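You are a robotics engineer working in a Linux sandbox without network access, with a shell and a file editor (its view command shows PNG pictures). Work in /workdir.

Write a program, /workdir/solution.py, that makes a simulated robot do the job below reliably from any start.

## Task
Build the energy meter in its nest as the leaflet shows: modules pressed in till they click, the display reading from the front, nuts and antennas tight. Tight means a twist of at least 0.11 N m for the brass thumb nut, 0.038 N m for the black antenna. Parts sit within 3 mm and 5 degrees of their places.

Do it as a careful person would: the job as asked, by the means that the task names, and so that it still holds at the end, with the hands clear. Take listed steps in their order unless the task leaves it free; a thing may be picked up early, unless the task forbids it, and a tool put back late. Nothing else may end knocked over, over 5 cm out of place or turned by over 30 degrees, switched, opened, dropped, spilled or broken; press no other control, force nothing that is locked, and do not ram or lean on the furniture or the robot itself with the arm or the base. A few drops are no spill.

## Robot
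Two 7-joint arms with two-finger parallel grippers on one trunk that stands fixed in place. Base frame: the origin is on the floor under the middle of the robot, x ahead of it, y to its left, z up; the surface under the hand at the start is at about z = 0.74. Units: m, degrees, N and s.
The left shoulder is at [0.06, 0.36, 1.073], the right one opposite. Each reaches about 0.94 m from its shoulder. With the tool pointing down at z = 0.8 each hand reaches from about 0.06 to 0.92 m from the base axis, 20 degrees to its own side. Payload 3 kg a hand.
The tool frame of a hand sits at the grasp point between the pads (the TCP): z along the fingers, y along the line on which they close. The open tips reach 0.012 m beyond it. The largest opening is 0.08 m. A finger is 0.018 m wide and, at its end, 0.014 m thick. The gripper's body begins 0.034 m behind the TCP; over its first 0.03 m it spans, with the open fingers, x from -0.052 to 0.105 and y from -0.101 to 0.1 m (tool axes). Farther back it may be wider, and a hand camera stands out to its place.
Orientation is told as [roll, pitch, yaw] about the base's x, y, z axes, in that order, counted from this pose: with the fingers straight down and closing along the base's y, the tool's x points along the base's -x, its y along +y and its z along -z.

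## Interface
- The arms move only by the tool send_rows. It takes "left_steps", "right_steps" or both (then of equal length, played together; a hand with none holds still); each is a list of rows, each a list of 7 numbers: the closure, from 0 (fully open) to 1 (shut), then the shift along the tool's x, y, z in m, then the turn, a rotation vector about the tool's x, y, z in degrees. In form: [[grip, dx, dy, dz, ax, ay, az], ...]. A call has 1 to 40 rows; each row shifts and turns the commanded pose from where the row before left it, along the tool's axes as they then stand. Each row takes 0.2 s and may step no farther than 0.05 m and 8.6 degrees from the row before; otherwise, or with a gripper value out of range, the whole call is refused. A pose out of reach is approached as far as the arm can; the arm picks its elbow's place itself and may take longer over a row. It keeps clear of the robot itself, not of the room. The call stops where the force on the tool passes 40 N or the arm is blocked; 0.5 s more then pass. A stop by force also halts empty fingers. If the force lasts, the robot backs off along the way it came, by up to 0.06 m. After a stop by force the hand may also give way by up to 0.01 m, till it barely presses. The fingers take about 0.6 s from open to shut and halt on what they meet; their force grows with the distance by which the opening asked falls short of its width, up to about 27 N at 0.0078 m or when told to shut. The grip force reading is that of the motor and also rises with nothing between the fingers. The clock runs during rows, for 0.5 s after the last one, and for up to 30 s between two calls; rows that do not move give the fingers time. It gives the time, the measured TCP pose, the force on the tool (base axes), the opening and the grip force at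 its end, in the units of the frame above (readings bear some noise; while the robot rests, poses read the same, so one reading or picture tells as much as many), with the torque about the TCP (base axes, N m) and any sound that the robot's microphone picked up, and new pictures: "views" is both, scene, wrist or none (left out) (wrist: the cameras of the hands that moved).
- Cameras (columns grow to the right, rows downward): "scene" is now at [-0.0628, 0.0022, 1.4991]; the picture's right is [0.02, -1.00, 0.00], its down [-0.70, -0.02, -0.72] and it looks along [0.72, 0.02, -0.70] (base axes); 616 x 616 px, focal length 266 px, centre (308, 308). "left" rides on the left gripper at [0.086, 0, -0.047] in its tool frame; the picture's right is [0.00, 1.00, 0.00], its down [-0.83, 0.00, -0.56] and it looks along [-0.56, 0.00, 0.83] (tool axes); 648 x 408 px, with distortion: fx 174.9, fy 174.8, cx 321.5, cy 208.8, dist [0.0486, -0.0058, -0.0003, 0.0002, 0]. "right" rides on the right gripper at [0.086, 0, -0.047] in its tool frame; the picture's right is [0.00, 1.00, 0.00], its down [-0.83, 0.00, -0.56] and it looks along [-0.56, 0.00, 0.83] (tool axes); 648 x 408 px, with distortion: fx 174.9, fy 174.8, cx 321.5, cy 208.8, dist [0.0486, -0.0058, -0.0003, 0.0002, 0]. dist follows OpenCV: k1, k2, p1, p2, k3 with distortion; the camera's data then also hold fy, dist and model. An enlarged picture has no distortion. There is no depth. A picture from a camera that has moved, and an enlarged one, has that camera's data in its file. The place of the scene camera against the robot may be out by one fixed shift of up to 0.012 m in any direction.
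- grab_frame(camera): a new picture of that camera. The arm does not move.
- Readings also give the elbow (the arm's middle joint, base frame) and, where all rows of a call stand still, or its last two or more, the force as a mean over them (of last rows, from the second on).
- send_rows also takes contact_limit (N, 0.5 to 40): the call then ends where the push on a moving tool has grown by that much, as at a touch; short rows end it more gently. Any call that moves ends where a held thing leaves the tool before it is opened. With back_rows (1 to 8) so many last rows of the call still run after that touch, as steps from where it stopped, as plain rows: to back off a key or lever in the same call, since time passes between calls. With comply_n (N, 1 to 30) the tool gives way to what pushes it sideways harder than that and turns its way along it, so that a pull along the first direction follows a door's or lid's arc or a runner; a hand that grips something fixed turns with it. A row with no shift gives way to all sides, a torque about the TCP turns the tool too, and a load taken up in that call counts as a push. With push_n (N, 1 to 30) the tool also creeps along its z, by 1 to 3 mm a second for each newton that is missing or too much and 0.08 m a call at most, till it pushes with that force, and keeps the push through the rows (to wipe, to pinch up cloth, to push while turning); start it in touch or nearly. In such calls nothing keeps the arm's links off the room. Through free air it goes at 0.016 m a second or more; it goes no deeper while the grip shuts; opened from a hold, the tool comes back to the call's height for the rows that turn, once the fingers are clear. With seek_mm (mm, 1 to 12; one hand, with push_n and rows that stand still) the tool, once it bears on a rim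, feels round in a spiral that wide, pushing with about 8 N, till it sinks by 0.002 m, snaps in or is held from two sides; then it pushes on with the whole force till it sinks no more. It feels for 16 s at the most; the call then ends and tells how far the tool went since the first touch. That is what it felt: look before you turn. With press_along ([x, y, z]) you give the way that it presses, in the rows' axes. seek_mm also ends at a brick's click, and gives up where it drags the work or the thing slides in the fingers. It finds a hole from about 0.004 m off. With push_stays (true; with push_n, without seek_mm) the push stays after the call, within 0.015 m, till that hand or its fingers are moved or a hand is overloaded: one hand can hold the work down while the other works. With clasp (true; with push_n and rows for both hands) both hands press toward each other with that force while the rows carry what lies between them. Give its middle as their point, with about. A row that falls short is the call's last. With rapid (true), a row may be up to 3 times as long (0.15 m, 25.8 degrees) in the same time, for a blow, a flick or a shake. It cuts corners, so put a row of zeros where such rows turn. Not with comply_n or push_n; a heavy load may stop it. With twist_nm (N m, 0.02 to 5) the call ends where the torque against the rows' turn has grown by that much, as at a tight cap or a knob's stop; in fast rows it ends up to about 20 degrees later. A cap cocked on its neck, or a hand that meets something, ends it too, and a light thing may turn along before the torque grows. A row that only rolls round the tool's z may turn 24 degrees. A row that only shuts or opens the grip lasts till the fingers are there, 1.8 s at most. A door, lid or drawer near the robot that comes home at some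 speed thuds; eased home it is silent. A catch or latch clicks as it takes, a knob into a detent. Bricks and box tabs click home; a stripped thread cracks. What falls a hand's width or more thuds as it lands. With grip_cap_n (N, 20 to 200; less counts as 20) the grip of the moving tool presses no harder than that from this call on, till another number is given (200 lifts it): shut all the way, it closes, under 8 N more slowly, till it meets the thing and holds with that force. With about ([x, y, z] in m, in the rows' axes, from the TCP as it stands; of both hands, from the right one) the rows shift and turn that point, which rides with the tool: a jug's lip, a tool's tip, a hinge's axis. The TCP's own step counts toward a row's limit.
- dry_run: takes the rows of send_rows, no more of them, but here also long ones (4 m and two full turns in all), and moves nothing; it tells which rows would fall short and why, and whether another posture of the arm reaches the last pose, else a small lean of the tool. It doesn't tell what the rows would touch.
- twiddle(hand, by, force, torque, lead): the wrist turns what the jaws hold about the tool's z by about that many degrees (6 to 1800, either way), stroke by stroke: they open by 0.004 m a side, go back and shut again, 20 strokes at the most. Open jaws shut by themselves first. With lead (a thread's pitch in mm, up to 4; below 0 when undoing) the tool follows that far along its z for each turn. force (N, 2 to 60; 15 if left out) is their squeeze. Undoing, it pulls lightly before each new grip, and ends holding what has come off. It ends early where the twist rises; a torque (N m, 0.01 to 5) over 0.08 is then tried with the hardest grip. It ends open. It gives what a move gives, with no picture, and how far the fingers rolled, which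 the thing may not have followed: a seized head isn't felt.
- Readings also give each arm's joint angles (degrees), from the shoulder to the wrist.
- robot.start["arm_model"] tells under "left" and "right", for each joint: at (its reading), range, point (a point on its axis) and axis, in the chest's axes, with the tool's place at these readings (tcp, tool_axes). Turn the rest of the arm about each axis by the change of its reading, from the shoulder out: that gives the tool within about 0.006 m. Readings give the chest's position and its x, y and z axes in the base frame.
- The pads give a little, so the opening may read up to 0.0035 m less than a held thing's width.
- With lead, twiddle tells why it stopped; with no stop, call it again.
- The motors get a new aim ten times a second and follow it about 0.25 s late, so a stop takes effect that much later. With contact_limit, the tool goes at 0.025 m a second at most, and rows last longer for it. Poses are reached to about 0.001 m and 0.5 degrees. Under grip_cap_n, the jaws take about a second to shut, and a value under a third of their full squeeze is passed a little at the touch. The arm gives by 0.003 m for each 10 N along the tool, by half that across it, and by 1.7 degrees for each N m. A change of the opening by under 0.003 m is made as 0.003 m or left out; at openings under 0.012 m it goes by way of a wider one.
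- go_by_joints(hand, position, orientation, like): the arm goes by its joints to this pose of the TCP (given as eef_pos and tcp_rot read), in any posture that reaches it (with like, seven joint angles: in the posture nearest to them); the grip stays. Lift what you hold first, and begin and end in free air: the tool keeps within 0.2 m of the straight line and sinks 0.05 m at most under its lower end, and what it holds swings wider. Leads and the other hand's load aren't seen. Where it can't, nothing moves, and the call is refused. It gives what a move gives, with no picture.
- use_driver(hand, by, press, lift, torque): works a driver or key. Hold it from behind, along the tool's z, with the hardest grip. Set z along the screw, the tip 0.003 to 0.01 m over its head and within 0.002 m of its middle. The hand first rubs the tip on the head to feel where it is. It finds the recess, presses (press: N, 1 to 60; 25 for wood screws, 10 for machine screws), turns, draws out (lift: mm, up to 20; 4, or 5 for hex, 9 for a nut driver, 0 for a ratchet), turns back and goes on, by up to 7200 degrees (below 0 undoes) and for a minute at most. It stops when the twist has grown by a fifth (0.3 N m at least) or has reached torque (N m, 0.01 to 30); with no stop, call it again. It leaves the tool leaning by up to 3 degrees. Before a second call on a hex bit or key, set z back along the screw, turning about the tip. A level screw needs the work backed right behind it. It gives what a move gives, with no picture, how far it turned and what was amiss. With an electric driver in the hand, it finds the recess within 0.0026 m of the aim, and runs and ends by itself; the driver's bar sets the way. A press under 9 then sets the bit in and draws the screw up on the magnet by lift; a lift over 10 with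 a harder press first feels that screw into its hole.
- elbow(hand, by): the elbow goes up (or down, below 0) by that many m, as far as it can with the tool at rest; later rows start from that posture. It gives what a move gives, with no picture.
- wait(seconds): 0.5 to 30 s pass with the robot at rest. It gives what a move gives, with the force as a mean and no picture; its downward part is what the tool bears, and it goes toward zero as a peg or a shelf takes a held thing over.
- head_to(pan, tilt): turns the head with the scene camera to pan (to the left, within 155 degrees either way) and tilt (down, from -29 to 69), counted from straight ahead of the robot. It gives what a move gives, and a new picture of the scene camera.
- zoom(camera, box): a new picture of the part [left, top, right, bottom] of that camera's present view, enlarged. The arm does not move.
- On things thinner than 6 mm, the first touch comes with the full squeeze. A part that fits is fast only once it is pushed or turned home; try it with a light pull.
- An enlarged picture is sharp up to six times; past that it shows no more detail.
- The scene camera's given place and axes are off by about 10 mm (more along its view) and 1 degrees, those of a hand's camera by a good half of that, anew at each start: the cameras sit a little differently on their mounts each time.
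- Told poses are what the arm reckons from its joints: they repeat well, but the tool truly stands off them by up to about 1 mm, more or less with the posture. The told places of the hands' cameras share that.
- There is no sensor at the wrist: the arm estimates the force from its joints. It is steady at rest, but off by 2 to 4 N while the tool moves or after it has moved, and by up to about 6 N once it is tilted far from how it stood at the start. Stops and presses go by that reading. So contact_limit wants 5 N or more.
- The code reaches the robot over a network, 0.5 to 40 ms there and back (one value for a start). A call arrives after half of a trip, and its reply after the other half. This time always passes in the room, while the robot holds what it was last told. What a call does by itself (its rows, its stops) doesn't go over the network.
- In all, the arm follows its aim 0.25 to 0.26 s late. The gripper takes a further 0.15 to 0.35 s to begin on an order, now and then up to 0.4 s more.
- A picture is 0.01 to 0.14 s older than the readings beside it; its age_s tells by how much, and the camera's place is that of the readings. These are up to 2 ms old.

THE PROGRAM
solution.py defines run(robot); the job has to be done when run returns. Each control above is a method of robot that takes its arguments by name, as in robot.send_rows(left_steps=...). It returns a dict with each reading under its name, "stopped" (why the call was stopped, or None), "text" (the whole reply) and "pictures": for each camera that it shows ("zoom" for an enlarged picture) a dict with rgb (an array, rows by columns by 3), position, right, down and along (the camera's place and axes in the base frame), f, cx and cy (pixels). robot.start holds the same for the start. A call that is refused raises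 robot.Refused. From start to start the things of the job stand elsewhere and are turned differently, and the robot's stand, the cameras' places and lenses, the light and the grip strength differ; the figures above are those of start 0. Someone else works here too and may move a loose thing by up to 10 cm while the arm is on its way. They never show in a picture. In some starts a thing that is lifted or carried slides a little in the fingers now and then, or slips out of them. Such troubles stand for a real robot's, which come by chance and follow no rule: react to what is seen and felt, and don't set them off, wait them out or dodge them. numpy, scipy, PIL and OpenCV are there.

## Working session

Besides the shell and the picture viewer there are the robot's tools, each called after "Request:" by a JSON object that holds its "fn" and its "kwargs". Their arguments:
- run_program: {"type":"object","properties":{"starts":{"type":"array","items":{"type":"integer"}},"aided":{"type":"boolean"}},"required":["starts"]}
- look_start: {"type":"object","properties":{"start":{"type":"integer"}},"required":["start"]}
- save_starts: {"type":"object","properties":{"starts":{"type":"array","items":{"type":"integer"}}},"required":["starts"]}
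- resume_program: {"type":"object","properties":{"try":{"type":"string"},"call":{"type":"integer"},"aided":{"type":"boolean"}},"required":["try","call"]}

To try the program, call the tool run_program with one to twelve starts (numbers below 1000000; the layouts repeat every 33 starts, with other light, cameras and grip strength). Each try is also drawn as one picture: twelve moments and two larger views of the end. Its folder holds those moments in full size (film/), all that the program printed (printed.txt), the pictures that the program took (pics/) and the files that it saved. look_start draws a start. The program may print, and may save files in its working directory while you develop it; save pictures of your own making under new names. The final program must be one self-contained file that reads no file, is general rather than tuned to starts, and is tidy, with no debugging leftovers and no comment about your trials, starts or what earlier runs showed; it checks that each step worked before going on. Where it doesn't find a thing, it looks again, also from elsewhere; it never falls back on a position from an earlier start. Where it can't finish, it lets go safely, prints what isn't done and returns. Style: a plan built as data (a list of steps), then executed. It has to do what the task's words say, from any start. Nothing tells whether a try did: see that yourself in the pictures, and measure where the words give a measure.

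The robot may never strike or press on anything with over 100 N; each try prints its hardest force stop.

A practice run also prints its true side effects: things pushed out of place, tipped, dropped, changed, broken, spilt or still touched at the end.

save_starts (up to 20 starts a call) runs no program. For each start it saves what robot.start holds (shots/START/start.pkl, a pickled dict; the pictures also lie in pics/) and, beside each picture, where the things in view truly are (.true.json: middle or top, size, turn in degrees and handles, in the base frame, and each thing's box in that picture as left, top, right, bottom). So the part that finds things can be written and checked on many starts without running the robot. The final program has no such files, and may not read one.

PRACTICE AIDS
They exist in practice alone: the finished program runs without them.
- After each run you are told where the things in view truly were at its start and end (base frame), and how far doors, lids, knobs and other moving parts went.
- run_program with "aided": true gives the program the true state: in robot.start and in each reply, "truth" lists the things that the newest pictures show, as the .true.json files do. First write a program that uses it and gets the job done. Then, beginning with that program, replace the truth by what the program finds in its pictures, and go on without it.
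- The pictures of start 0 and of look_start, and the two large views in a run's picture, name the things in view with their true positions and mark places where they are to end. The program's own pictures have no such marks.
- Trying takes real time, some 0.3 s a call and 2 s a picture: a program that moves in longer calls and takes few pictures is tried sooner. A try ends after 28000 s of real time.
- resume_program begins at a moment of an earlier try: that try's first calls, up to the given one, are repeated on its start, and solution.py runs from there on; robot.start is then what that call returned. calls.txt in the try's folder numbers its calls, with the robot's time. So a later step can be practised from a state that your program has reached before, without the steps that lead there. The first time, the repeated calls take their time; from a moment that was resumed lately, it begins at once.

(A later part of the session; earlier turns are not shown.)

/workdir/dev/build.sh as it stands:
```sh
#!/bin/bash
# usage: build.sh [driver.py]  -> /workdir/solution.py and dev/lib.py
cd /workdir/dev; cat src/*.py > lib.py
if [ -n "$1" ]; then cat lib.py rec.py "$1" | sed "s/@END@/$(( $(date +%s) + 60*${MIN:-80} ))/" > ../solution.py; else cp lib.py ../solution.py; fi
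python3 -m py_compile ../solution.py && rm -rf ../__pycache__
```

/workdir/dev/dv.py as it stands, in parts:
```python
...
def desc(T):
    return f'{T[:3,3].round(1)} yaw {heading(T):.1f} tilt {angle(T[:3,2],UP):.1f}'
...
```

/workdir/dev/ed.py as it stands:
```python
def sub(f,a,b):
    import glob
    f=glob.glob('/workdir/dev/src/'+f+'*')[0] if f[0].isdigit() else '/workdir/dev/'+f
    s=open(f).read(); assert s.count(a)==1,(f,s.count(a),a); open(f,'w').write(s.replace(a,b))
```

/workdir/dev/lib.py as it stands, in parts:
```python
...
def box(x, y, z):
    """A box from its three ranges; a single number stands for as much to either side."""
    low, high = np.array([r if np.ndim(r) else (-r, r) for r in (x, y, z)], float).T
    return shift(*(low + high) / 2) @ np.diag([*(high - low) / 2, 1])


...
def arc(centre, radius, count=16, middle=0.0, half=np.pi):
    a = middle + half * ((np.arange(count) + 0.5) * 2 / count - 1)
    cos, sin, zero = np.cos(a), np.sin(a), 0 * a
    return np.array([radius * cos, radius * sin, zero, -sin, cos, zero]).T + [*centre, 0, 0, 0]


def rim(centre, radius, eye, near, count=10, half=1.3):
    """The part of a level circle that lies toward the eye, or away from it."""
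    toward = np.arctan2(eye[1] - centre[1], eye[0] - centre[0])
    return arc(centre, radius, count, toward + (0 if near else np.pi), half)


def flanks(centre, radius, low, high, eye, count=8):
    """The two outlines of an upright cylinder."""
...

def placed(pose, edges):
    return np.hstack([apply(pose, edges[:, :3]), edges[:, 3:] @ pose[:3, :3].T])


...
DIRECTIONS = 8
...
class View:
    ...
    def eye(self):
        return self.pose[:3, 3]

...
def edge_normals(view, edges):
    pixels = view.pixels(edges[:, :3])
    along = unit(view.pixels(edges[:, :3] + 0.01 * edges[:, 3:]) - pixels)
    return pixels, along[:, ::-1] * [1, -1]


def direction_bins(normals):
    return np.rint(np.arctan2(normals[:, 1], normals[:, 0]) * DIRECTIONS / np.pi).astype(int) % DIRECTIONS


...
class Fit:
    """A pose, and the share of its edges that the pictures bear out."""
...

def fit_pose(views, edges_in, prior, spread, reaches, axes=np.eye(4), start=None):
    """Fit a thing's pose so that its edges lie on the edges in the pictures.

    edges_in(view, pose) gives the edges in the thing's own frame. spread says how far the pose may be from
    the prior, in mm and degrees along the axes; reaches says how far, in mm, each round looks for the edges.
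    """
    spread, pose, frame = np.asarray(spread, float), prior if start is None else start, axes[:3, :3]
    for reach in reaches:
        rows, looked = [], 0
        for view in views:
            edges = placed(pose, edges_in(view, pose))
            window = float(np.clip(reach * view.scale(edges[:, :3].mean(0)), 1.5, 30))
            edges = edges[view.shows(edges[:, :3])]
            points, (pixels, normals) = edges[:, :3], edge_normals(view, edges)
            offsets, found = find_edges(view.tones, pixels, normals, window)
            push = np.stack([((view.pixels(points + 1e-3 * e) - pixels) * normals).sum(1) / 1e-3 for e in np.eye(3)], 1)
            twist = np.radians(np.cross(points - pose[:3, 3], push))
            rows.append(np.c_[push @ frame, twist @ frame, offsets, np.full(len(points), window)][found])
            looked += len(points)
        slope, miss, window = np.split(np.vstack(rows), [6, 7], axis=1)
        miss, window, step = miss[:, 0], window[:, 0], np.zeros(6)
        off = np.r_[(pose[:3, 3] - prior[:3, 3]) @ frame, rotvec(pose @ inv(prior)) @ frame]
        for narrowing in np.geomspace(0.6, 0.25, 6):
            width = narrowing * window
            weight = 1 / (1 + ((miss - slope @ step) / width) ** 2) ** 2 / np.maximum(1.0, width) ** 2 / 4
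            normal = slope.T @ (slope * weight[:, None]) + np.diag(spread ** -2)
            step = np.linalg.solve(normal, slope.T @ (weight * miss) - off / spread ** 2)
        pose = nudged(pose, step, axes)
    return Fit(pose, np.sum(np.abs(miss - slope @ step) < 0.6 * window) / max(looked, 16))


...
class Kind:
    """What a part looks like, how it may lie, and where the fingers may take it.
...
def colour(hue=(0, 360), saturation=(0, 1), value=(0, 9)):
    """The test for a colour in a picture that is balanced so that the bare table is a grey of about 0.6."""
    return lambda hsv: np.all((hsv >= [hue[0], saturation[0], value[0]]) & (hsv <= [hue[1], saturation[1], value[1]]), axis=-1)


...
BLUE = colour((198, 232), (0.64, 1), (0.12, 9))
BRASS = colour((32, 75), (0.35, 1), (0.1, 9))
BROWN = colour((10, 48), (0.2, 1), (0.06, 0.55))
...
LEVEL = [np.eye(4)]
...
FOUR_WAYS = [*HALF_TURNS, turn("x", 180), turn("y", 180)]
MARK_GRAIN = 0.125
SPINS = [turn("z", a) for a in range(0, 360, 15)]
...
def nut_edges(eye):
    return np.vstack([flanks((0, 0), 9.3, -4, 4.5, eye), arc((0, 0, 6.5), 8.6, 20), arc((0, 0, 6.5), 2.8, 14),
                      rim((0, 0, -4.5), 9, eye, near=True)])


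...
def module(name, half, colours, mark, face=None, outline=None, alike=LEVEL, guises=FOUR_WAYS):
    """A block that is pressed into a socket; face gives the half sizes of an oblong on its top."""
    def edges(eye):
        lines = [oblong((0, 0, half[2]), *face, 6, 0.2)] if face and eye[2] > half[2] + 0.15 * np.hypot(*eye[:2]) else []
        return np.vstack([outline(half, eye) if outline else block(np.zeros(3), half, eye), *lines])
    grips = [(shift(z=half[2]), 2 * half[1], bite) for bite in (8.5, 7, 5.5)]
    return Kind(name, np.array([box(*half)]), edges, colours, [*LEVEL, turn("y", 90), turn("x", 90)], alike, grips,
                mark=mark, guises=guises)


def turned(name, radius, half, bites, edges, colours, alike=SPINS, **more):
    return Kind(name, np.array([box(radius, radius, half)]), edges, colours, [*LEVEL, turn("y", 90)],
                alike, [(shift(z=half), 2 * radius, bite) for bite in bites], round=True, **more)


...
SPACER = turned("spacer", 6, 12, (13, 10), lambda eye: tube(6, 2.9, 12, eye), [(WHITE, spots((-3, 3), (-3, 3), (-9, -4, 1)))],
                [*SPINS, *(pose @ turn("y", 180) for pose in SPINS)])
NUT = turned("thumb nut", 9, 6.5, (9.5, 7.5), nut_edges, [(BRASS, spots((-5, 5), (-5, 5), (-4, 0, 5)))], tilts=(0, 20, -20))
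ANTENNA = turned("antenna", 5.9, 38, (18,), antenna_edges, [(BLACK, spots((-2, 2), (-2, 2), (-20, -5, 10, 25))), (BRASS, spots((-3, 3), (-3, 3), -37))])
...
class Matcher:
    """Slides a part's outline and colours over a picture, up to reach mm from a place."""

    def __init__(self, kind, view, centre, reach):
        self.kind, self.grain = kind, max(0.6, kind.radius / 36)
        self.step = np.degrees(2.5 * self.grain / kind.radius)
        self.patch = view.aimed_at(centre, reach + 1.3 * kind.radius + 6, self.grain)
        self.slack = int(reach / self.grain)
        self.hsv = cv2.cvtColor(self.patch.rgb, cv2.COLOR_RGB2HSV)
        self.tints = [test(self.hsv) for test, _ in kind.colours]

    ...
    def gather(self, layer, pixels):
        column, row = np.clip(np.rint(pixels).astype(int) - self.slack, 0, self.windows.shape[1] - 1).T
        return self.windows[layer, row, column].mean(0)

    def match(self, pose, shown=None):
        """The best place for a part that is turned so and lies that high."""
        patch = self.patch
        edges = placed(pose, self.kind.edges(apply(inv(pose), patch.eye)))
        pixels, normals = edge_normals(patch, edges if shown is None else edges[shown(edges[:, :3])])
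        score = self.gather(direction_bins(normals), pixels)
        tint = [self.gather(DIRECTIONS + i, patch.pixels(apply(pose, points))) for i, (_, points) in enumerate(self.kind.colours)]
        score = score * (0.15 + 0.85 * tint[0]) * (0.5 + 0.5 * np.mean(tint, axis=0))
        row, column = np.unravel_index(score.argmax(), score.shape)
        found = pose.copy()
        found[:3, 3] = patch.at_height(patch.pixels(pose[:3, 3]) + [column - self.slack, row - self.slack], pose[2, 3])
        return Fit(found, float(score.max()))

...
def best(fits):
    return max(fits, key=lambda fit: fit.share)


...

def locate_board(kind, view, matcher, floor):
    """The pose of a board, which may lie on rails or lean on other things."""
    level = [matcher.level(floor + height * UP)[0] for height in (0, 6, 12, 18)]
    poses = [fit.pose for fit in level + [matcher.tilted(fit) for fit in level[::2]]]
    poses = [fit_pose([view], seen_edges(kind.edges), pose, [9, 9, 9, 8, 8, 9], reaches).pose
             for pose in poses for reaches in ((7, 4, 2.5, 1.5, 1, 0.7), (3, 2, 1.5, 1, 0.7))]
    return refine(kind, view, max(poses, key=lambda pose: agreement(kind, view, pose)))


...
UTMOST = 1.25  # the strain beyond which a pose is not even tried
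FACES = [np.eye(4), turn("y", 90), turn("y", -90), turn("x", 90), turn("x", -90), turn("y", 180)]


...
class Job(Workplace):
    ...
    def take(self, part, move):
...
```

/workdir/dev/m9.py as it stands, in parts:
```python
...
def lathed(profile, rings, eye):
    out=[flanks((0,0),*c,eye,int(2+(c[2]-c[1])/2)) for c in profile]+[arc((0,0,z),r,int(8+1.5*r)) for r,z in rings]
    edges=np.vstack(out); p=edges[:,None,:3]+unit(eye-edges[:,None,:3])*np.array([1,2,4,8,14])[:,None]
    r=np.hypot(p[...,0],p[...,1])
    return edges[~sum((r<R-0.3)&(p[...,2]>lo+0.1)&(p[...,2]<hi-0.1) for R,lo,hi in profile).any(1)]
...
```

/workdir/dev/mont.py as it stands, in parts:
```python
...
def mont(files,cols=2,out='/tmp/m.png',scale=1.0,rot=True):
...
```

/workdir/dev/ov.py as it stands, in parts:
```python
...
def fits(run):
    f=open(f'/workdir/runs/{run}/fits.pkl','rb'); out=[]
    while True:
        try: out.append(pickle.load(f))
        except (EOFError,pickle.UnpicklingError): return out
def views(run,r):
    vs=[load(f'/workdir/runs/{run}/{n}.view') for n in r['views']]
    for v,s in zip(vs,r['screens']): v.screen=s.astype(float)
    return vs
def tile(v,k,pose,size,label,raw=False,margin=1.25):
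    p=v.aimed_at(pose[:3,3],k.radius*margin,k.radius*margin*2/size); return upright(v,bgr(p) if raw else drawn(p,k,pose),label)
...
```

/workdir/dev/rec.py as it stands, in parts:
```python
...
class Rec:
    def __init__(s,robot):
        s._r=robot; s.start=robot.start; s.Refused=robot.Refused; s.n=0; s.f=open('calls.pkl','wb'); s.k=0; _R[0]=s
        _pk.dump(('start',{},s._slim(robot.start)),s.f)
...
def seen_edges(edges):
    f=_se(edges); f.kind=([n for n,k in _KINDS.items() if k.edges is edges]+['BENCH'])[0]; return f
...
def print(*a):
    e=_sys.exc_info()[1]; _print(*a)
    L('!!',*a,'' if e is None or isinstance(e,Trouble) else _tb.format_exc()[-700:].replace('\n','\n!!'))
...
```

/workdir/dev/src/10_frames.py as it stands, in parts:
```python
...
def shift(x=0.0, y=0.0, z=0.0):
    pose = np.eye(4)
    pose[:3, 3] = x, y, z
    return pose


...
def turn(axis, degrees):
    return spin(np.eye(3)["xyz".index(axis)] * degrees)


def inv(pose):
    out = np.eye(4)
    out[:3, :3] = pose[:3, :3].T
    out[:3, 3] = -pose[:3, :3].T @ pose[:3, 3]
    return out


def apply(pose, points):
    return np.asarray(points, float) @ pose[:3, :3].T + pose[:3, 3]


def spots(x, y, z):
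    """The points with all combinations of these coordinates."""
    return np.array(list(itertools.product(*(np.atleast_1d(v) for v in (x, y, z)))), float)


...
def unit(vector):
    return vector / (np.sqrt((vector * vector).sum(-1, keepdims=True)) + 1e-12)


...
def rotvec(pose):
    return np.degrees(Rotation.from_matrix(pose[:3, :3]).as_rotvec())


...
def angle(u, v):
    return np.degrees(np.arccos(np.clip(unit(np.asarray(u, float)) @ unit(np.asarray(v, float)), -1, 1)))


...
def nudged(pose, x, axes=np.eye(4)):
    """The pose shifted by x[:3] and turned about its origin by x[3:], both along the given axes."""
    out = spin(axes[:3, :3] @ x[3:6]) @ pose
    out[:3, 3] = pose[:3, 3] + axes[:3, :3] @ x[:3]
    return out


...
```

```bash
cd /workdir/dev; cat > t_sh.py <<'E'
from ov import *
import glob,collections
S=collections.defaultdict(list)
for d in sorted(glob.glob('/workdir/runs/02[1-3]_*')):
    run=d.split('/')[-1]
    try: F=fits(run)
    except Exception as e: continue
    for r in F:
        if r['tag'] in('locate','refine'):
            lev=np.abs(r['pose'][2,:3]).max()>np.cos(np.radians(0.6))
            S[r['tag'],r['kind'],bool(lev)].append(r['share'])
for k in sorted(S): print(k,len(S[k]),np.percentile(S[k],[0,5,15,50,90]).round(2))
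E
./p t_sh.py
```

```text
('locate', 'ANTENNA', False) 7 [0.07 0.08 0.1  0.35 0.42]
('locate', 'ANTENNA', True) 130 [0.02 0.09 0.55 0.67 0.76]
('locate', 'COVER', False) 42 [-0.67 -0.48 -0.31  0.66  0.72]
('locate', 'COVER', True) 4 [0.65 0.65 0.66 0.69 0.72]
('locate', 'DISPLAY', False) 22 [0.1  0.11 0.13 0.23 0.39]
('locate', 'DISPLAY', True) 48 [0.14 0.17 0.21 0.29 0.87]
('locate', 'LOGIC', False) 5 [0.51 0.52 0.53 0.55 0.55]
('locate', 'LOGIC', True) 7 [0.53 0.53 0.53 0.57 0.65]
('locate', 'NUT', False) 9 [0.19 0.23 0.29 0.33 0.44]
('locate', 'NUT', True) 185 [0.17 0.33 0.42 0.64 0.74]
('locate', 'POWER', False) 13 [0.28 0.42 0.52 0.53 0.56]
('locate', 'POWER', True) 11 [0.47 0.47 0.51 0.57 0.68]
('locate', 'RADIO', True) 21 [0.54 0.56 0.57 0.61 0.7 ]
('locate', 'SPACER', False) 34 [0.   0.01 0.05 0.15 0.24]
('locate', 'SPACER', True) 215 [0.02 0.12 0.19 0.6  0.79]
('locate', 'SUPPLY', False) 1 [0.16 0.16 0.16 0.16 0.16]
('locate', 'SUPPLY', True) 34 [0.27 0.4  0.56 0.66 0.77]
('locate', 'TRANSFORMER', False) 9 [0.01 0.1  0.25 0.35 0.54]
('locate', 'TRANSFORMER', True) 128 [0.1  0.28 0.36 0.65 0.78]
('refine', 'ANTENNA', False) 3 [0.56 0.56 0.57 0.61 0.63]
('refine', 'ANTENNA', True) 96 [0.28 0.59 0.65 0.73 0.79]
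('refine', 'COVER', False) 57 [-0.67 -0.38 -0.02  0.68  0.72]
('refine', 'COVER', True) 16 [0.58 0.59 0.6  0.67 0.71]
('refine', 'DISPLAY', False) 12 [0.1  0.23 0.34 0.41 0.67]
('refine', 'DISPLAY', True) 43 [0.03 0.06 0.19 0.42 0.9 ]
('refine', 'LOGIC', False) 10 [0.51 0.52 0.53 0.55 0.57]
('refine', 'LOGIC', True) 24 [0.41 0.43 0.47 0.53 0.6 ]
('refine', 'NUT', False) 8 [0.34 0.38 0.44 0.63 0.77]
('refine', 'NUT', True) 104 [0.19 0.21 0.21 0.64 0.79]
('refine', 'PLATED', False) 5 [0.3  0.34 0.43 0.53 0.74]
('refine', 'PLATED', True) 122 [0.   0.32 0.47 0.65 0.83]
('refine', 'POWER', False) 20 [0.18 0.28 0.52 0.54 0.58]
('refine', 'POWER', True) 33 [0.39 0.42 0.44 0.51 0.68]
('refine', 'RADIO', False) 1 [0.49 0.49 0.49 0.49 0.49]
('refine', 'RADIO', True) 20 [0.52 0.53 0.64 0.79 0.8 ]
('refine', 'SPACER', False) 7 [0.2  0.25 0.35 0.5  0.73]
('refine', 'SPACER', True) 147 [0.03 0.24 0.41 0.69 0.87]
('refine', 'SUPPLY', False) 1 [0.56 0.56 0.56 0.56 0.56]
('refine', 'SUPPLY', True) 35 [0.03 0.28 0.49 0.91 0.95]
('refine', 'TRANSFORMER', False) 20 [0.25 0.37 0.48 0.58 0.77]
('refine', 'TRANSFORMER', True) 80 [0.22 0.36 0.62 0.81 0.92]
```

```bash
cd /workdir/dev; cp -r src src_023; cat ed.py; ./p ov.py 023_start0,023_start13 6 260 down lying up raw
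```

```text
def sub(f,a,b):
    import glob
    f=glob.glob('/workdir/dev/src/'+f+'*')[0] if f[0].isdigit() else '/workdir/dev/'+f
    s=open(f).read(); assert s.count(a)==1,(f,s.count(a),a); open(f,'w').write(s.replace(a,b))
24
```

View /tmp/m.png

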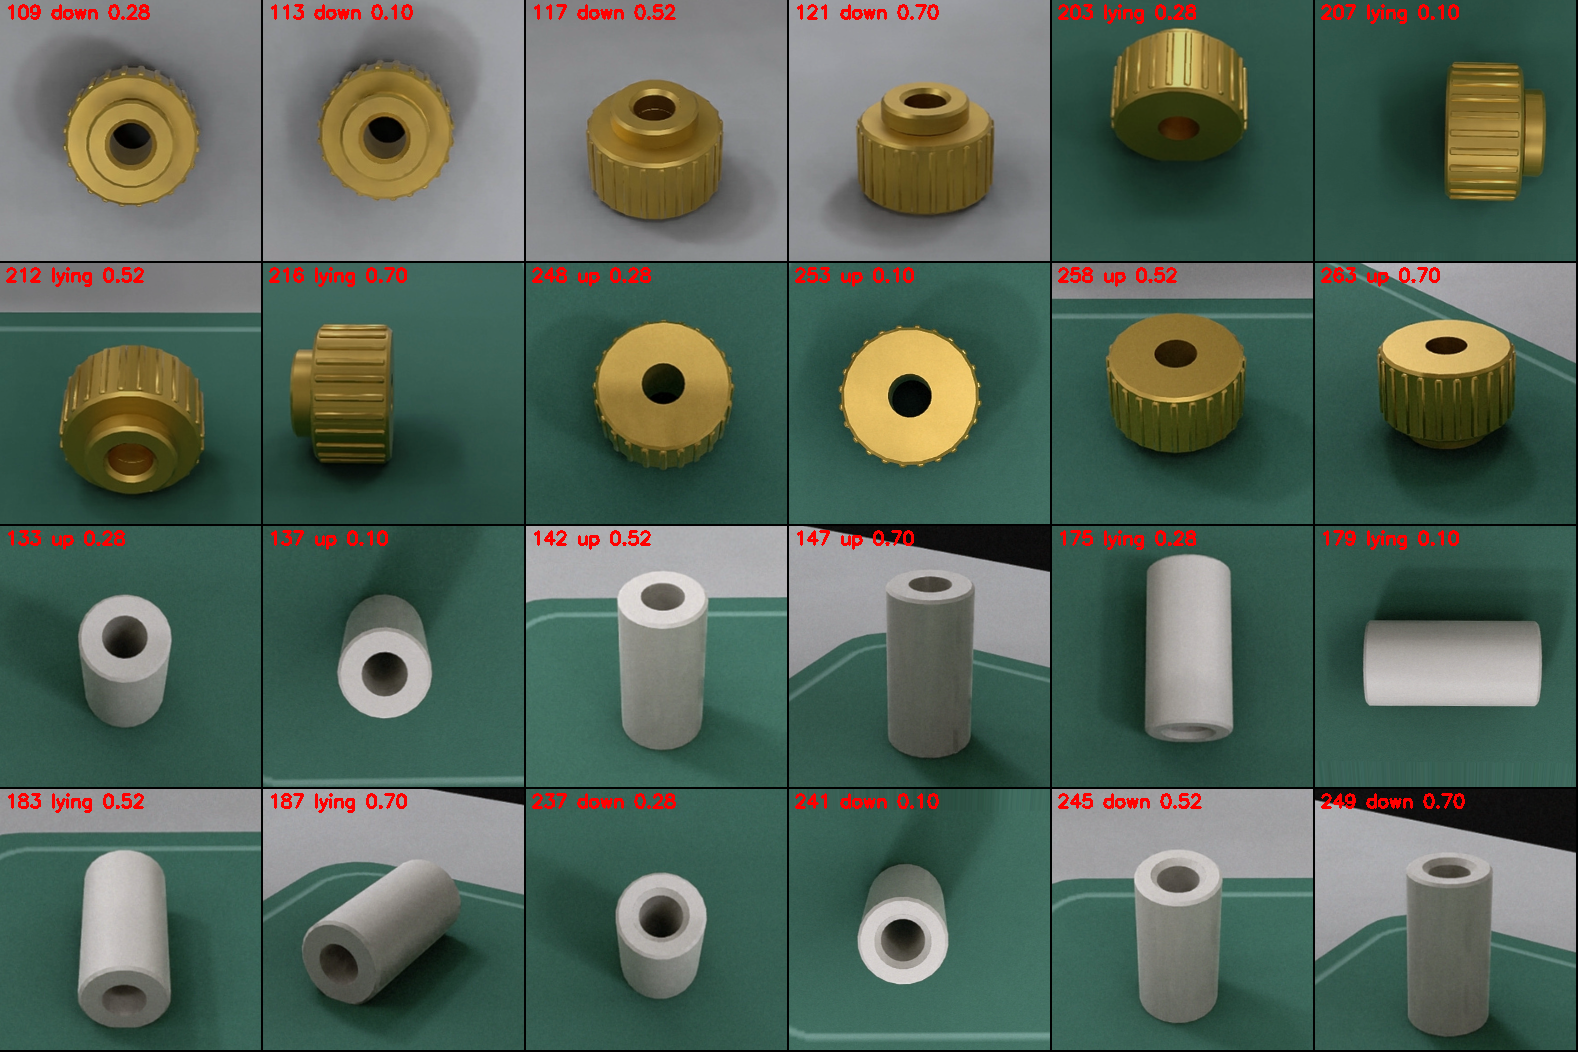

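```bash
cd /workdir/dev; cat mont.py; ./p ov.py 023_start12 6 260 229-300 760-800 locate refine raw
```

```text
import sys,cv2,numpy as np
def mont(files,cols=2,out='/tmp/m.png',scale=1.0,rot=True):
    ims=[]
    for f in files:
        im=cv2.imread(f) if isinstance(f,str) else f
        if rot: im=im[::-1,::-1].copy()
        if scale!=1: im=cv2.resize(im,None,fx=scale,fy=scale,interpolation=cv2.INTER_AREA if scale<1 else cv2.INTER_CUBIC)
        if isinstance(f,str): cv2.putText(im,f.split('/')[-1][:-4],(5,18),0,0.6,(0,0,255),2)
        ims.append(im)
    H=max(i.shape[0] for i in ims);W=max(i.shape[1] for i in ims)
    ims=[cv2.copyMakeBorder(i,0,H-i.shape[0]+2,0,W-i.shape[1]+2,0) for i in ims]
    while len(ims)%cols: ims.append(np.zeros_like(ims[0]))
    cv2.imwrite(out,np.vstack([np.hstack(ims[i:i+cols]) for i in range(0,len(ims),cols)]))
if __name__=='__main__':
    mont(sys.argv[3:],int(sys.argv[1]),scale=float(sys.argv[2]))
18
```

View /tmp/m.png

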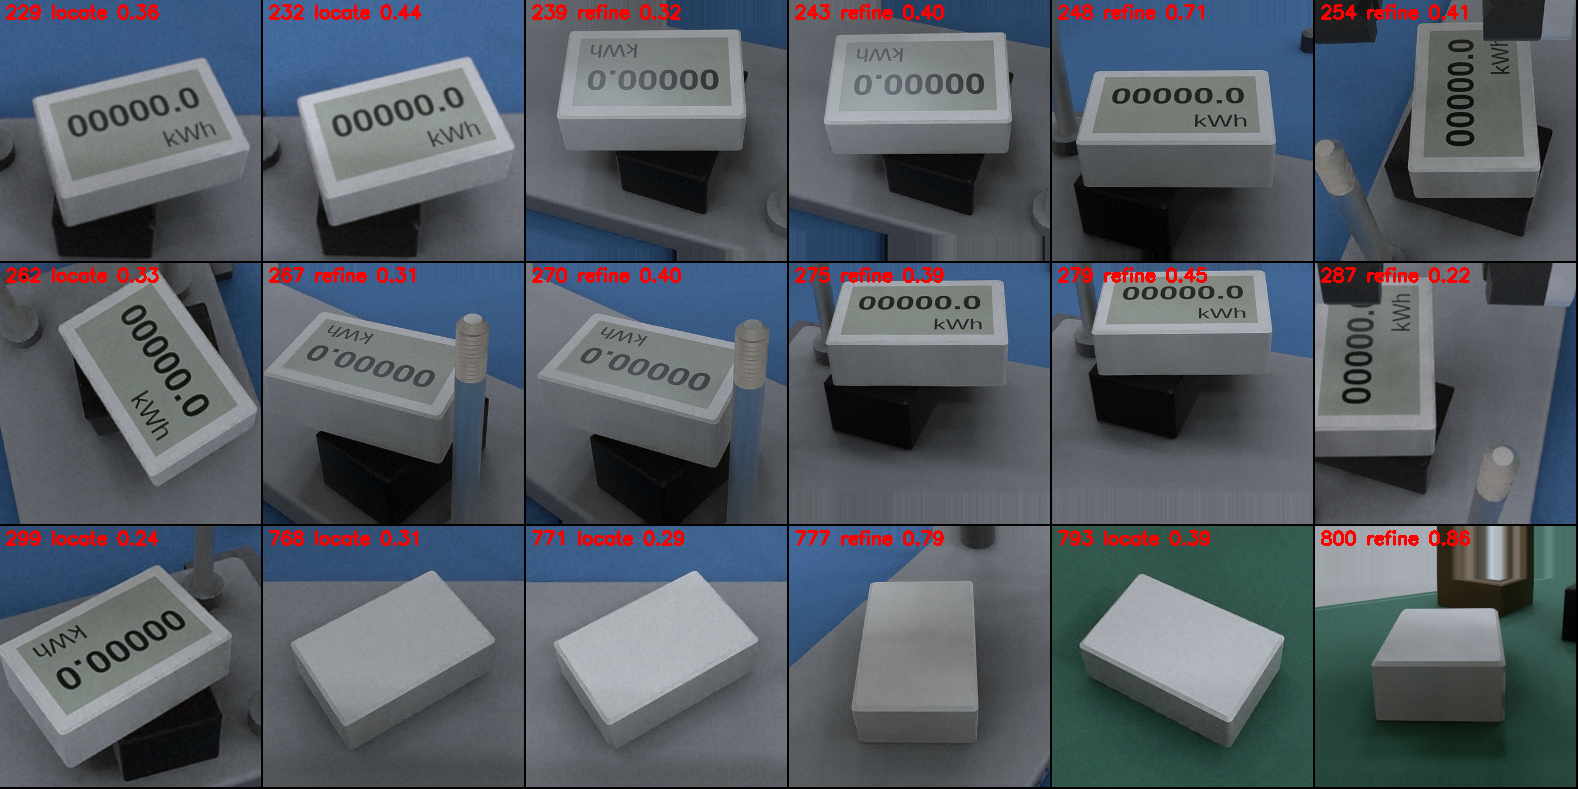

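```bash
cd /workdir/dev; grep -n "shown" src/*; cat > e1.py <<'E'
from ed import sub
sub('15','''def placed(pose, edges):''','''def lathed(barrels, rings, eye):
    """The edges in view of an upright turned shape: each barrel has a radius, a bottom and a top, each ring a radius and a height."""
    edges = np.vstack([*(flanks((0, 0), radius, low, high, eye, int(2 + (high - low) / 2)) for radius, low, high in barrels),
                       *(arc((0, 0, z), radius, int(8 + 1.5 * radius)) for radius, z in rings)])
    x, y, z = (edges[:, None, :3] + unit(eye - edges[:, None, :3]) * np.array([1, 2, 4, 8, 14])[:, None]).T
    return edges[~np.any([(np.hypot(x, y) < radius - 0.3) & (z > low + 0.1) & (z < high - 0.1) for radius, low, high in barrels], axis=(0, 1))]


def placed(pose, edges):''')
sub('40','''    return np.vstack([flanks((0, 0), 9.3, -4, 4.5, eye), arc((0, 0, 6.5), 8.6, 20), arc((0, 0, 6.5), 2.8, 14),
                      rim((0, 0, -4.5), 9, eye, near=True)])''','''    return lathed([(9.3, -3.6, 6.5), (5.8, -6.7, -3.6)], [(8.55, 6.5), (2.8, 6.5), (8.55, -3.6), (5.6, -6.7), (3.4, -6.7)], eye)''')
sub('40','BRASS = colour((32, 75)','BRASS = colour((28, 90)')
sub('40','''MARK_GRAIN = 0.125''','''FACES = [np.eye(4), turn("y", 90), turn("x", 90), turn("y", 180), turn("y", -90), turn("x", -90)]
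MARK_GRAIN = 0.125''')
sub('60','''FACES = [np.eye(4), turn("y", 90), turn("y", -90), turn("x", 90), turn("x", -90), turn("y", 180)]
''','')
sub('40','''edges, colours, [*LEVEL, turn("y", 90), turn("x", 90)], alike, grips,
                mark=mark, guises=guises)''','''edges, colours, FACES if face else FACES[:3], alike, grips, mark=mark, guises=guises)''')
sub('40','''def turned(name, radius, half, bites, edges, colours, alike=SPINS, **more):
    return Kind(name, np.array([box(radius, radius, half)]), edges, colours, [*LEVEL, turn("y", 90)],
                alike, [(shift(z=half), 2 * radius, bite) for bite in bites], round=True, **more)''','''def turned(name, radius, half, bites, edges, colours, rests=FACES[:2], **more):
    return Kind(name, np.array([box(radius, radius, half)]), edges, colours, rests, SPINS,
                [(shift(z=half), 2 * radius, bite) for bite in bites], round=True, **more)''')
sub('40','''                [*SPINS, *(pose @ turn("y", 180) for pose in SPINS)])''','''                mark=np.arange(3.5, 5, 0.2), guises=[np.eye(4), turn("y", 180)])''')
sub('40','''(-4, 0, 5)))], tilts=(0, 20, -20))''','''(-3, 1, 5)))], [*FACES[:2], FACES[3]],
             mark=np.arange(3.6, 7.9, 0.2), guises=[np.eye(4), shift(z=3) @ turn("y", 180)], tilts=(0, 20, -20))''')
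sub('20','''def fit_pose(views, edges_in, prior, spread, reaches, axes=np.eye(4), start=None):''','''def fit_pose(views, edges_in, prior, spread, reaches, axes=np.eye(4), start=None, play=0.001):''')
sub('20','''reaches says how far, in mm, each round looks for the edges.
    """
    spread, pose, frame = np.asarray(spread, float), prior if start is None else start, axes[:3, :3]
    for reach in reaches:
        rows, looked = [], 0
        for view in views:
            edges = placed(pose, edges_in(view, pose))
''','''reaches says how far, in mm, each round looks for the edges;
    play says how far, in mm, each picture may show the thing off its true place.
    """
    spread, slips = np.r_[spread, np.full(3 * len(views), play)], np.zeros((len(views), 3))
    pose, frame = prior if start is None else start, axes[:3, :3]
    for reach in reaches:
        rows, looked = [], 0
        for view, slip, own in zip(views, slips, np.eye(len(views))):
            edges = placed(shift(*slip) @ pose, edges_in(view, pose))
''')
sub('20','''twist @ frame, offsets,''','''twist @ frame, np.kron(own, push), offsets,''')
sub('20','''        slope, miss, window = np.split(np.vstack(rows), [6, 7], axis=1)
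        miss, window, step = miss[:, 0], window[:, 0], np.zeros(6)
''','''        rows, step = np.vstack(rows), np.zeros(len(spread))
        slope, miss, window = rows[:, :-2], rows[:, -2], rows[:, -1]
''')
sub('20','''rotvec(pose @ inv(prior)) @ frame]''','''rotvec(pose @ inv(prior)) @ frame, slips.ravel()]''')
sub('20','''        pose = nudged(pose, step, axes)
''','''        pose, slips = nudged(pose, step, axes), slips + step[6:].reshape(-1, 3)
''')
sub('50','''    def __init__(self, kind, view, centre, reach):
        self.kind, self.grain = kind, max(0.6, kind.radius / 36)
''','''    def __init__(self, kind, view, centre, reach, grain=None):
        self.kind, self.grain = kind, grain or max(0.6, kind.radius / 36)
''')
sub('50','''    def match(self, pose, shown=None):
        """The best place for a part that is turned so and lies that high."""
        patch = self.patch
        edges = placed(pose, self.kind.edges(apply(inv(pose), patch.eye)))
        pixels, normals = edge_normals(patch, edges if shown is None else edges[shown(edges[:, :3])])
        score = self.gather(direction_bins(normals), pixels)
        tint = [self.gather(DIRECTIONS + i, patch.pixels(apply(pose, points))) for i, (_, points) in enumerate(self.kind.colours)]
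        score = score * (0.15 + 0.85 * tint[0]) * (0.5 + 0.5 * np.mean(tint, axis=0))
        row,''','''    def scores(self, pose):
        """How well the picture shows a part that lies so, for each shift of it by whole pixels."""
        pixels, normals = edge_normals(self.patch, placed(pose, self.kind.edges(apply(inv(pose), self.patch.eye))))
        tint = [self.gather(DIRECTIONS + i, self.patch.pixels(apply(pose, points))) for i, (_, points) in enumerate(self.kind.colours)]
        return self.gather(direction_bins(normals), pixels) * (0.15 + 0.85 * tint[0]) * (0.5 + 0.5 * sum(tint) / len(tint))

    def match(self, pose):
        """The best place for a part that is turned so and lies that high."""
        patch, score = self.patch, self.scores(pose)
        row,''')
sub('50','''def locate_board(''','''def attitudes(kind, step):
    """Turns that are about step degrees apart and cover all the ways in which a part can stand, lie or lean."""
    count = int(41253 / step ** 2)
    axes = [turn("z", 137.508 * i) @ turn("y", np.degrees(np.arccos(1 - (2 * i + 1) / count))) for i in range(count)]
    return [axis @ turn("z", a) for axis in axes for a in np.arange(0, 1 if kind.round else 180, step)]


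def sweep(kind, views, place, reach, grain, step):
    """For each attitude of a part, the place within reach at which the pictures together show it best; the likeliest first."""
    matchers = [Matcher(kind, view, place, 1.3 * reach, grain) for view in views]
    points, cells, fits = place + spots(*3 * [np.arange(-reach, reach, grain)]), [], []
    for matcher in matchers:
        columns, rows = np.rint(matcher.patch.pixels(points) - matcher.patch.centre).astype(int).T + matcher.slack
        cells.append(np.ravel_multi_index((rows, columns), 2 * [2 * matcher.slack + 1], mode="clip"))
    for attitude in attitudes(kind, step):
        score = sum(np.sqrt(matcher.scores(shift(*place) @ attitude)).take(some) for matcher, some in zip(matchers, cells))
        fits.append(Fit(shift(*points[score.argmax()]) @ attitude, score.max()))
    return [fit.pose for fit in sorted(fits, key=lambda fit: -fit.share)]


def triangulate(kind, views, pose):
    """The pose of a small part that is somewhere near the one given, from pictures that were taken from different sides."""
    def fitted(start, tilt):
        for reaches in ((3, 2, 1.5, 1), (0.7, 0.5, 0.4)):
            fit = fit_pose(views, seen_edges(kind.edges), start, [9, 9, 9, tilt, tilt, 9], reaches[not tilt > 1:], play=0.5)
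            start = fit.pose
        return Fit(start, fit.share * np.prod([Matcher(kind, view, start[:3, 3], 2).match(start).share for view in views]) ** (1 / len(views)))

    size = min(kind.radius, 22)
    place = sweep(kind, views, pose[:3, 3], 24, size / 8, 500 / max(kind.radius, 20))[0][:3, 3]
    starts = sweep(kind, views, place, 0.5 * size, size / 14, 300 / max(kind.radius, 20))[:12]
    fit = best(fitted(start, 9) for start in [pose, *starts])
    up = max((sign * axis for axis in fit.pose[:3, :3].T for sign in (1, -1)), key=lambda axis: axis[2])
    return fit


def locate_board(''')
E
python3 e1.py && ./build.sh
cat > t_tri.py <<'E'
from ov import *
import time
def groups(run,a,b,kind=None):
    return [r for r in fits(run) if a<=r['n']<=b and r['tag'] in('locate','refine','up','down','lying') and (kind is None or r['kind']==kind)]
def test(cases,cols=6,size=260):
    ims=[]
    for run,ns in cases:
        R=[r for r in fits(run) if r['n'] in ns and r['tag'] in('locate','refine','up','down','lying')]
        k=getattr(lib,R[0]['kind'].replace('PLATED','TRANSFORMER')); vs=[views(run,r)[0] for r in R]
        t=time.process_time(); f=triangulate(k,vs,R[0]['pose'])
        print(run,ns,k.name,'%.2f'%f.share,desc(f.pose),'was',' '.join('%.2f'%r['share'] for r in R),desc(R[0]['pose']),'%.1fs'%(time.process_time()-t),'rays %.0f'%angle(vs[0].eye-f.pose[:3,3],vs[1].eye-f.pose[:3,3]))
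        ims+=[tile(v,k,f.pose,size,f"{r['n']} {f.share:.2f}") for v,r in zip(vs,R)]
    mont(ims,cols,rot=False)
if __name__=='__main__':
    test([('023_start12',c) for c in ((229,239),(232,254),(262,267),(768,777),(793,800))]+[('023_start0',c) for c in ((109,117),(203,212),(248,258))]+[('023_start13',c) for c in ((133,142),(175,187),(237,245))])
E
./p t_tri.py
```

```text
src/50_finding.py:42:    def match(self, pose, shown=None):
src/50_finding.py:46:        pixels, normals = edge_normals(patch, edges if shown is None else edges[shown(edges[:, :3])])Traceback (most recent call last):
  File "/workdir/dev/e1.py", line 2, in <module>
    sub('15','''def placed(pose, edges):''','''def lathed(barrels, rings, eye):
    ~~~^^^^^^^^^^^^^^^^^^^^^^^^^^^^^^^^^^^^^^^^^^^^^^^^^^^^^^^^^^^^^^^^^^^^^^^^
        """The edges in view of an upright turned shape: each barrel has a radius, a bottom and a top, each ring a radius and a height."""
        ^^^^^^^^^^^^^^^^^^^^^^^^^^^^^^^^^^^^^^^^^^^^^^^^^^^^^^^^^^^^^^^^^^^^^^^^^^^^^^^^^^^^^^^^^^^^^^^^^^^^^^^^^^^^^^^^^^^^^^^^^^^^^^^^^^
    ...<5 lines>...
    
    
    def placed(pose, edges):''')
    ^^^^^^^^^^^^^^^^^^^^^^^^^^^^
  File "/workdir/dev/ed.py", line 4, in sub
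    s=open(f).read(); assert s.count(a)==1,(f,s.count(a),a); open(f,'w').write(s.replace(a,b))
                             ^^^^^^^^^^^^^
AssertionError: ('/workdir/dev/src/15_solids.py', 0, 'def placed(pose, edges):')
Traceback (most recent call last):
  File "/workdir/dev/t_tri.py", line 15, in <module>
    test([('023_start12',c) for c in ((229,239),(232,254),(262,267),(768,777),(793,800))]+[('023_start0',c) for c in ((109,117),(203,212),(248,258))]+[('023_start13',c) for c in ((133,142),(175,187),(237,245))])
    ~~~~^^^^^^^^^^^^^^^^^^^^^^^^^^^^^^^^^^^^^^^^^^^^^^^^^^^^^^^^^^^^^^^^^^^^^^^^^^^^^^^^^^^^^^^^^^^^^^^^^^^^^^^^^^^^^^^^^^^^^^^^^^^^^^^^^^^^^^^^^^^^^^^^^^^^^^^^^^^^^^^^^^^^^^^^^^^^^^^^^^^^^^^^^^^^^^^^^^^^^^^^^^^
  File "/workdir/dev/t_tri.py", line 10, in test
    t=time.process_time(); f=triangulate(k,vs,R[0]['pose'])
                             ^^^^^^^^^^^
NameError: name 'triangulate' is not defined
```

View /tmp/m.png

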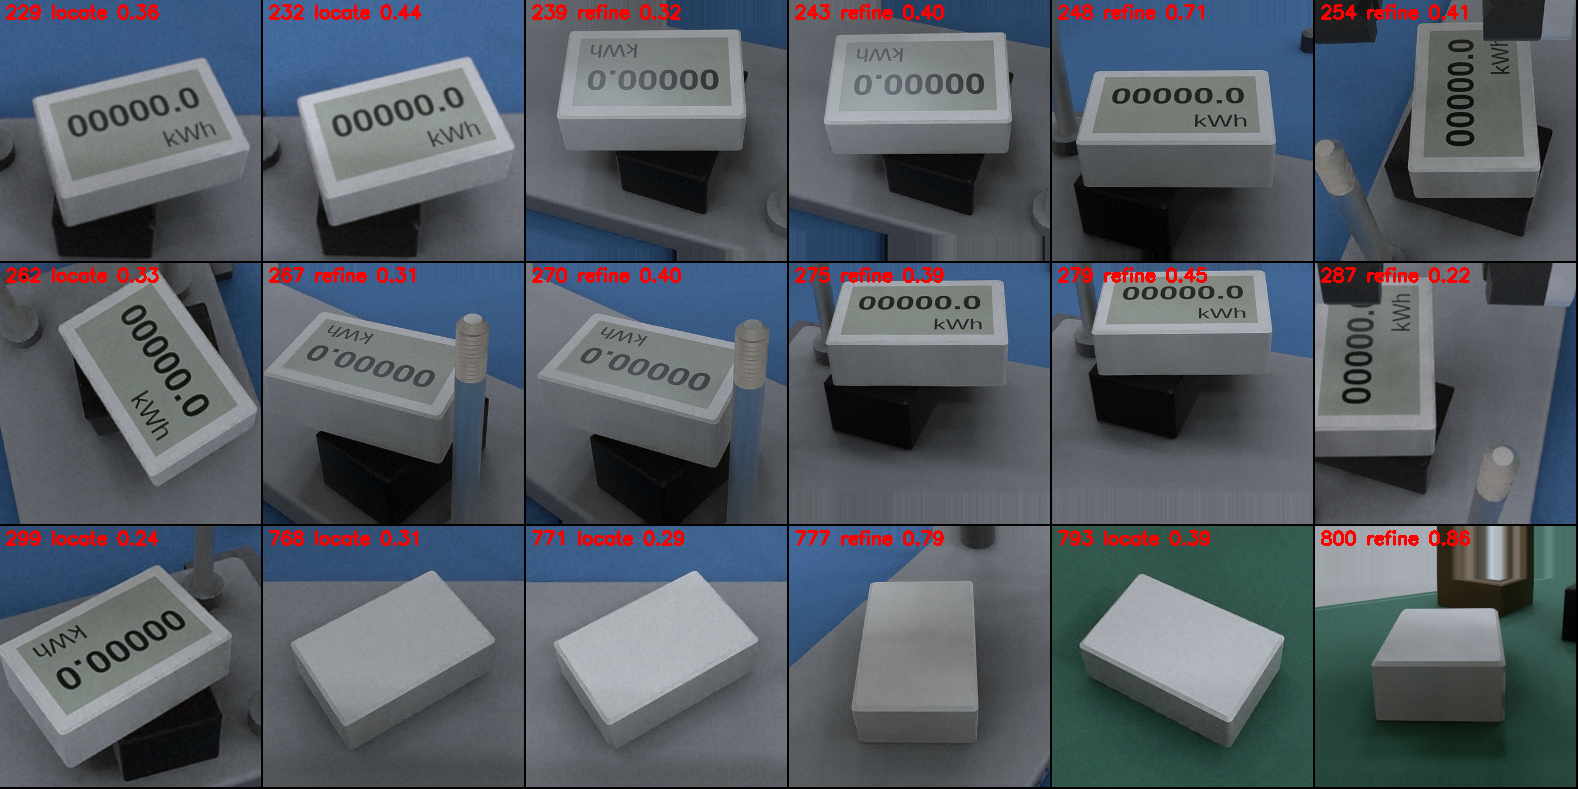

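```bash
cd /workdir/dev; sed -i "2s/sub('15'/sub('20'/" e1.py; python3 e1.py && ./build.sh && ./p t_tri.py
```

```text
023_start12 (229, 239) display 0.78 [704.   34.3 779.6] yaw 106.1 tilt 178.7 was 0.36 0.32 [712.8  35.9 769.7] yaw 107.2 tilt 88.4 4.3s rays 73
023_start12 (232, 254) display 0.64 [704.7  34.4 779. ] yaw -73.8 tilt 179.1 was 0.44 0.41 [712.8  36.6 769.6] yaw 106.2 tilt 90.0 4.3s rays 38
023_start12 (262, 267) display 0.59 [704.2  38.6 779.8] yaw 106.0 tilt 0.6 was 0.33 0.31 [697.5  40.  769.8] yaw 106.5 tilt 90.0 4.3s rays 67
023_start12 (768, 777) display 0.66 [699.   -5.6 763.3] yaw -55.9 tilt 179.3 was 0.31 0.79 [699.2  -5.4 763.2] yaw 123.8 tilt 0.0 4.4s rays 34
023_start12 (793, 800) display 0.71 [489.9 -69.2 746.5] yaw -119.9 tilt 178.5 was 0.39 0.86 [490.4 -69.  745.8] yaw 59.9 tilt 0.0 4.3s rays 89
023_start0 (109, 117) thumb nut 0.64 [ 317.5 -190.3  744.7] yaw 39.0 tilt 175.9 was 0.28 0.52 [ 318.8 -190.   747.5] yaw -135.6 tilt 179.8 0.5s rays 41
023_start0 (203, 212) thumb nut 0.64 [326.8 111.  747.6] yaw -59.8 tilt 90.1 was 0.28 0.52 [319.8 110.6 747.5] yaw 111.7 tilt 90.1 0.5s rays 84
023_start0 (248, 258) thumb nut 0.78 [318.1 -71.1 746.5] yaw 105.1 tilt 0.7 was 0.28 0.52 [318.8 -70.3 746.4] yaw 105.0 tilt 0.3 0.5s rays 65
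023_start13 (133, 142) spacer 0.74 [ 370.4 -179.3  750. ] yaw -0.1 tilt 0.3 was 0.28 0.52 [ 371.1 -180.1  751.3] yaw 29.9 tilt 0.2 0.4s rays 66
023_start13 (175, 187) spacer 0.54 [ 371.4 -180.8  743.6] yaw 172.7 tilt 90.9 was 0.28 0.70 [ 370.3 -180.   744.5] yaw 90.4 tilt 90.1 0.5s rays 80
023_start13 (237, 245) spacer 0.69 [ 368.8 -181.   749.6] yaw 0.0 tilt 0.4 was 0.28 0.52 [ 370.5 -180.4  755. ] yaw 179.8 tilt 178.5 0.5s rays 63
```

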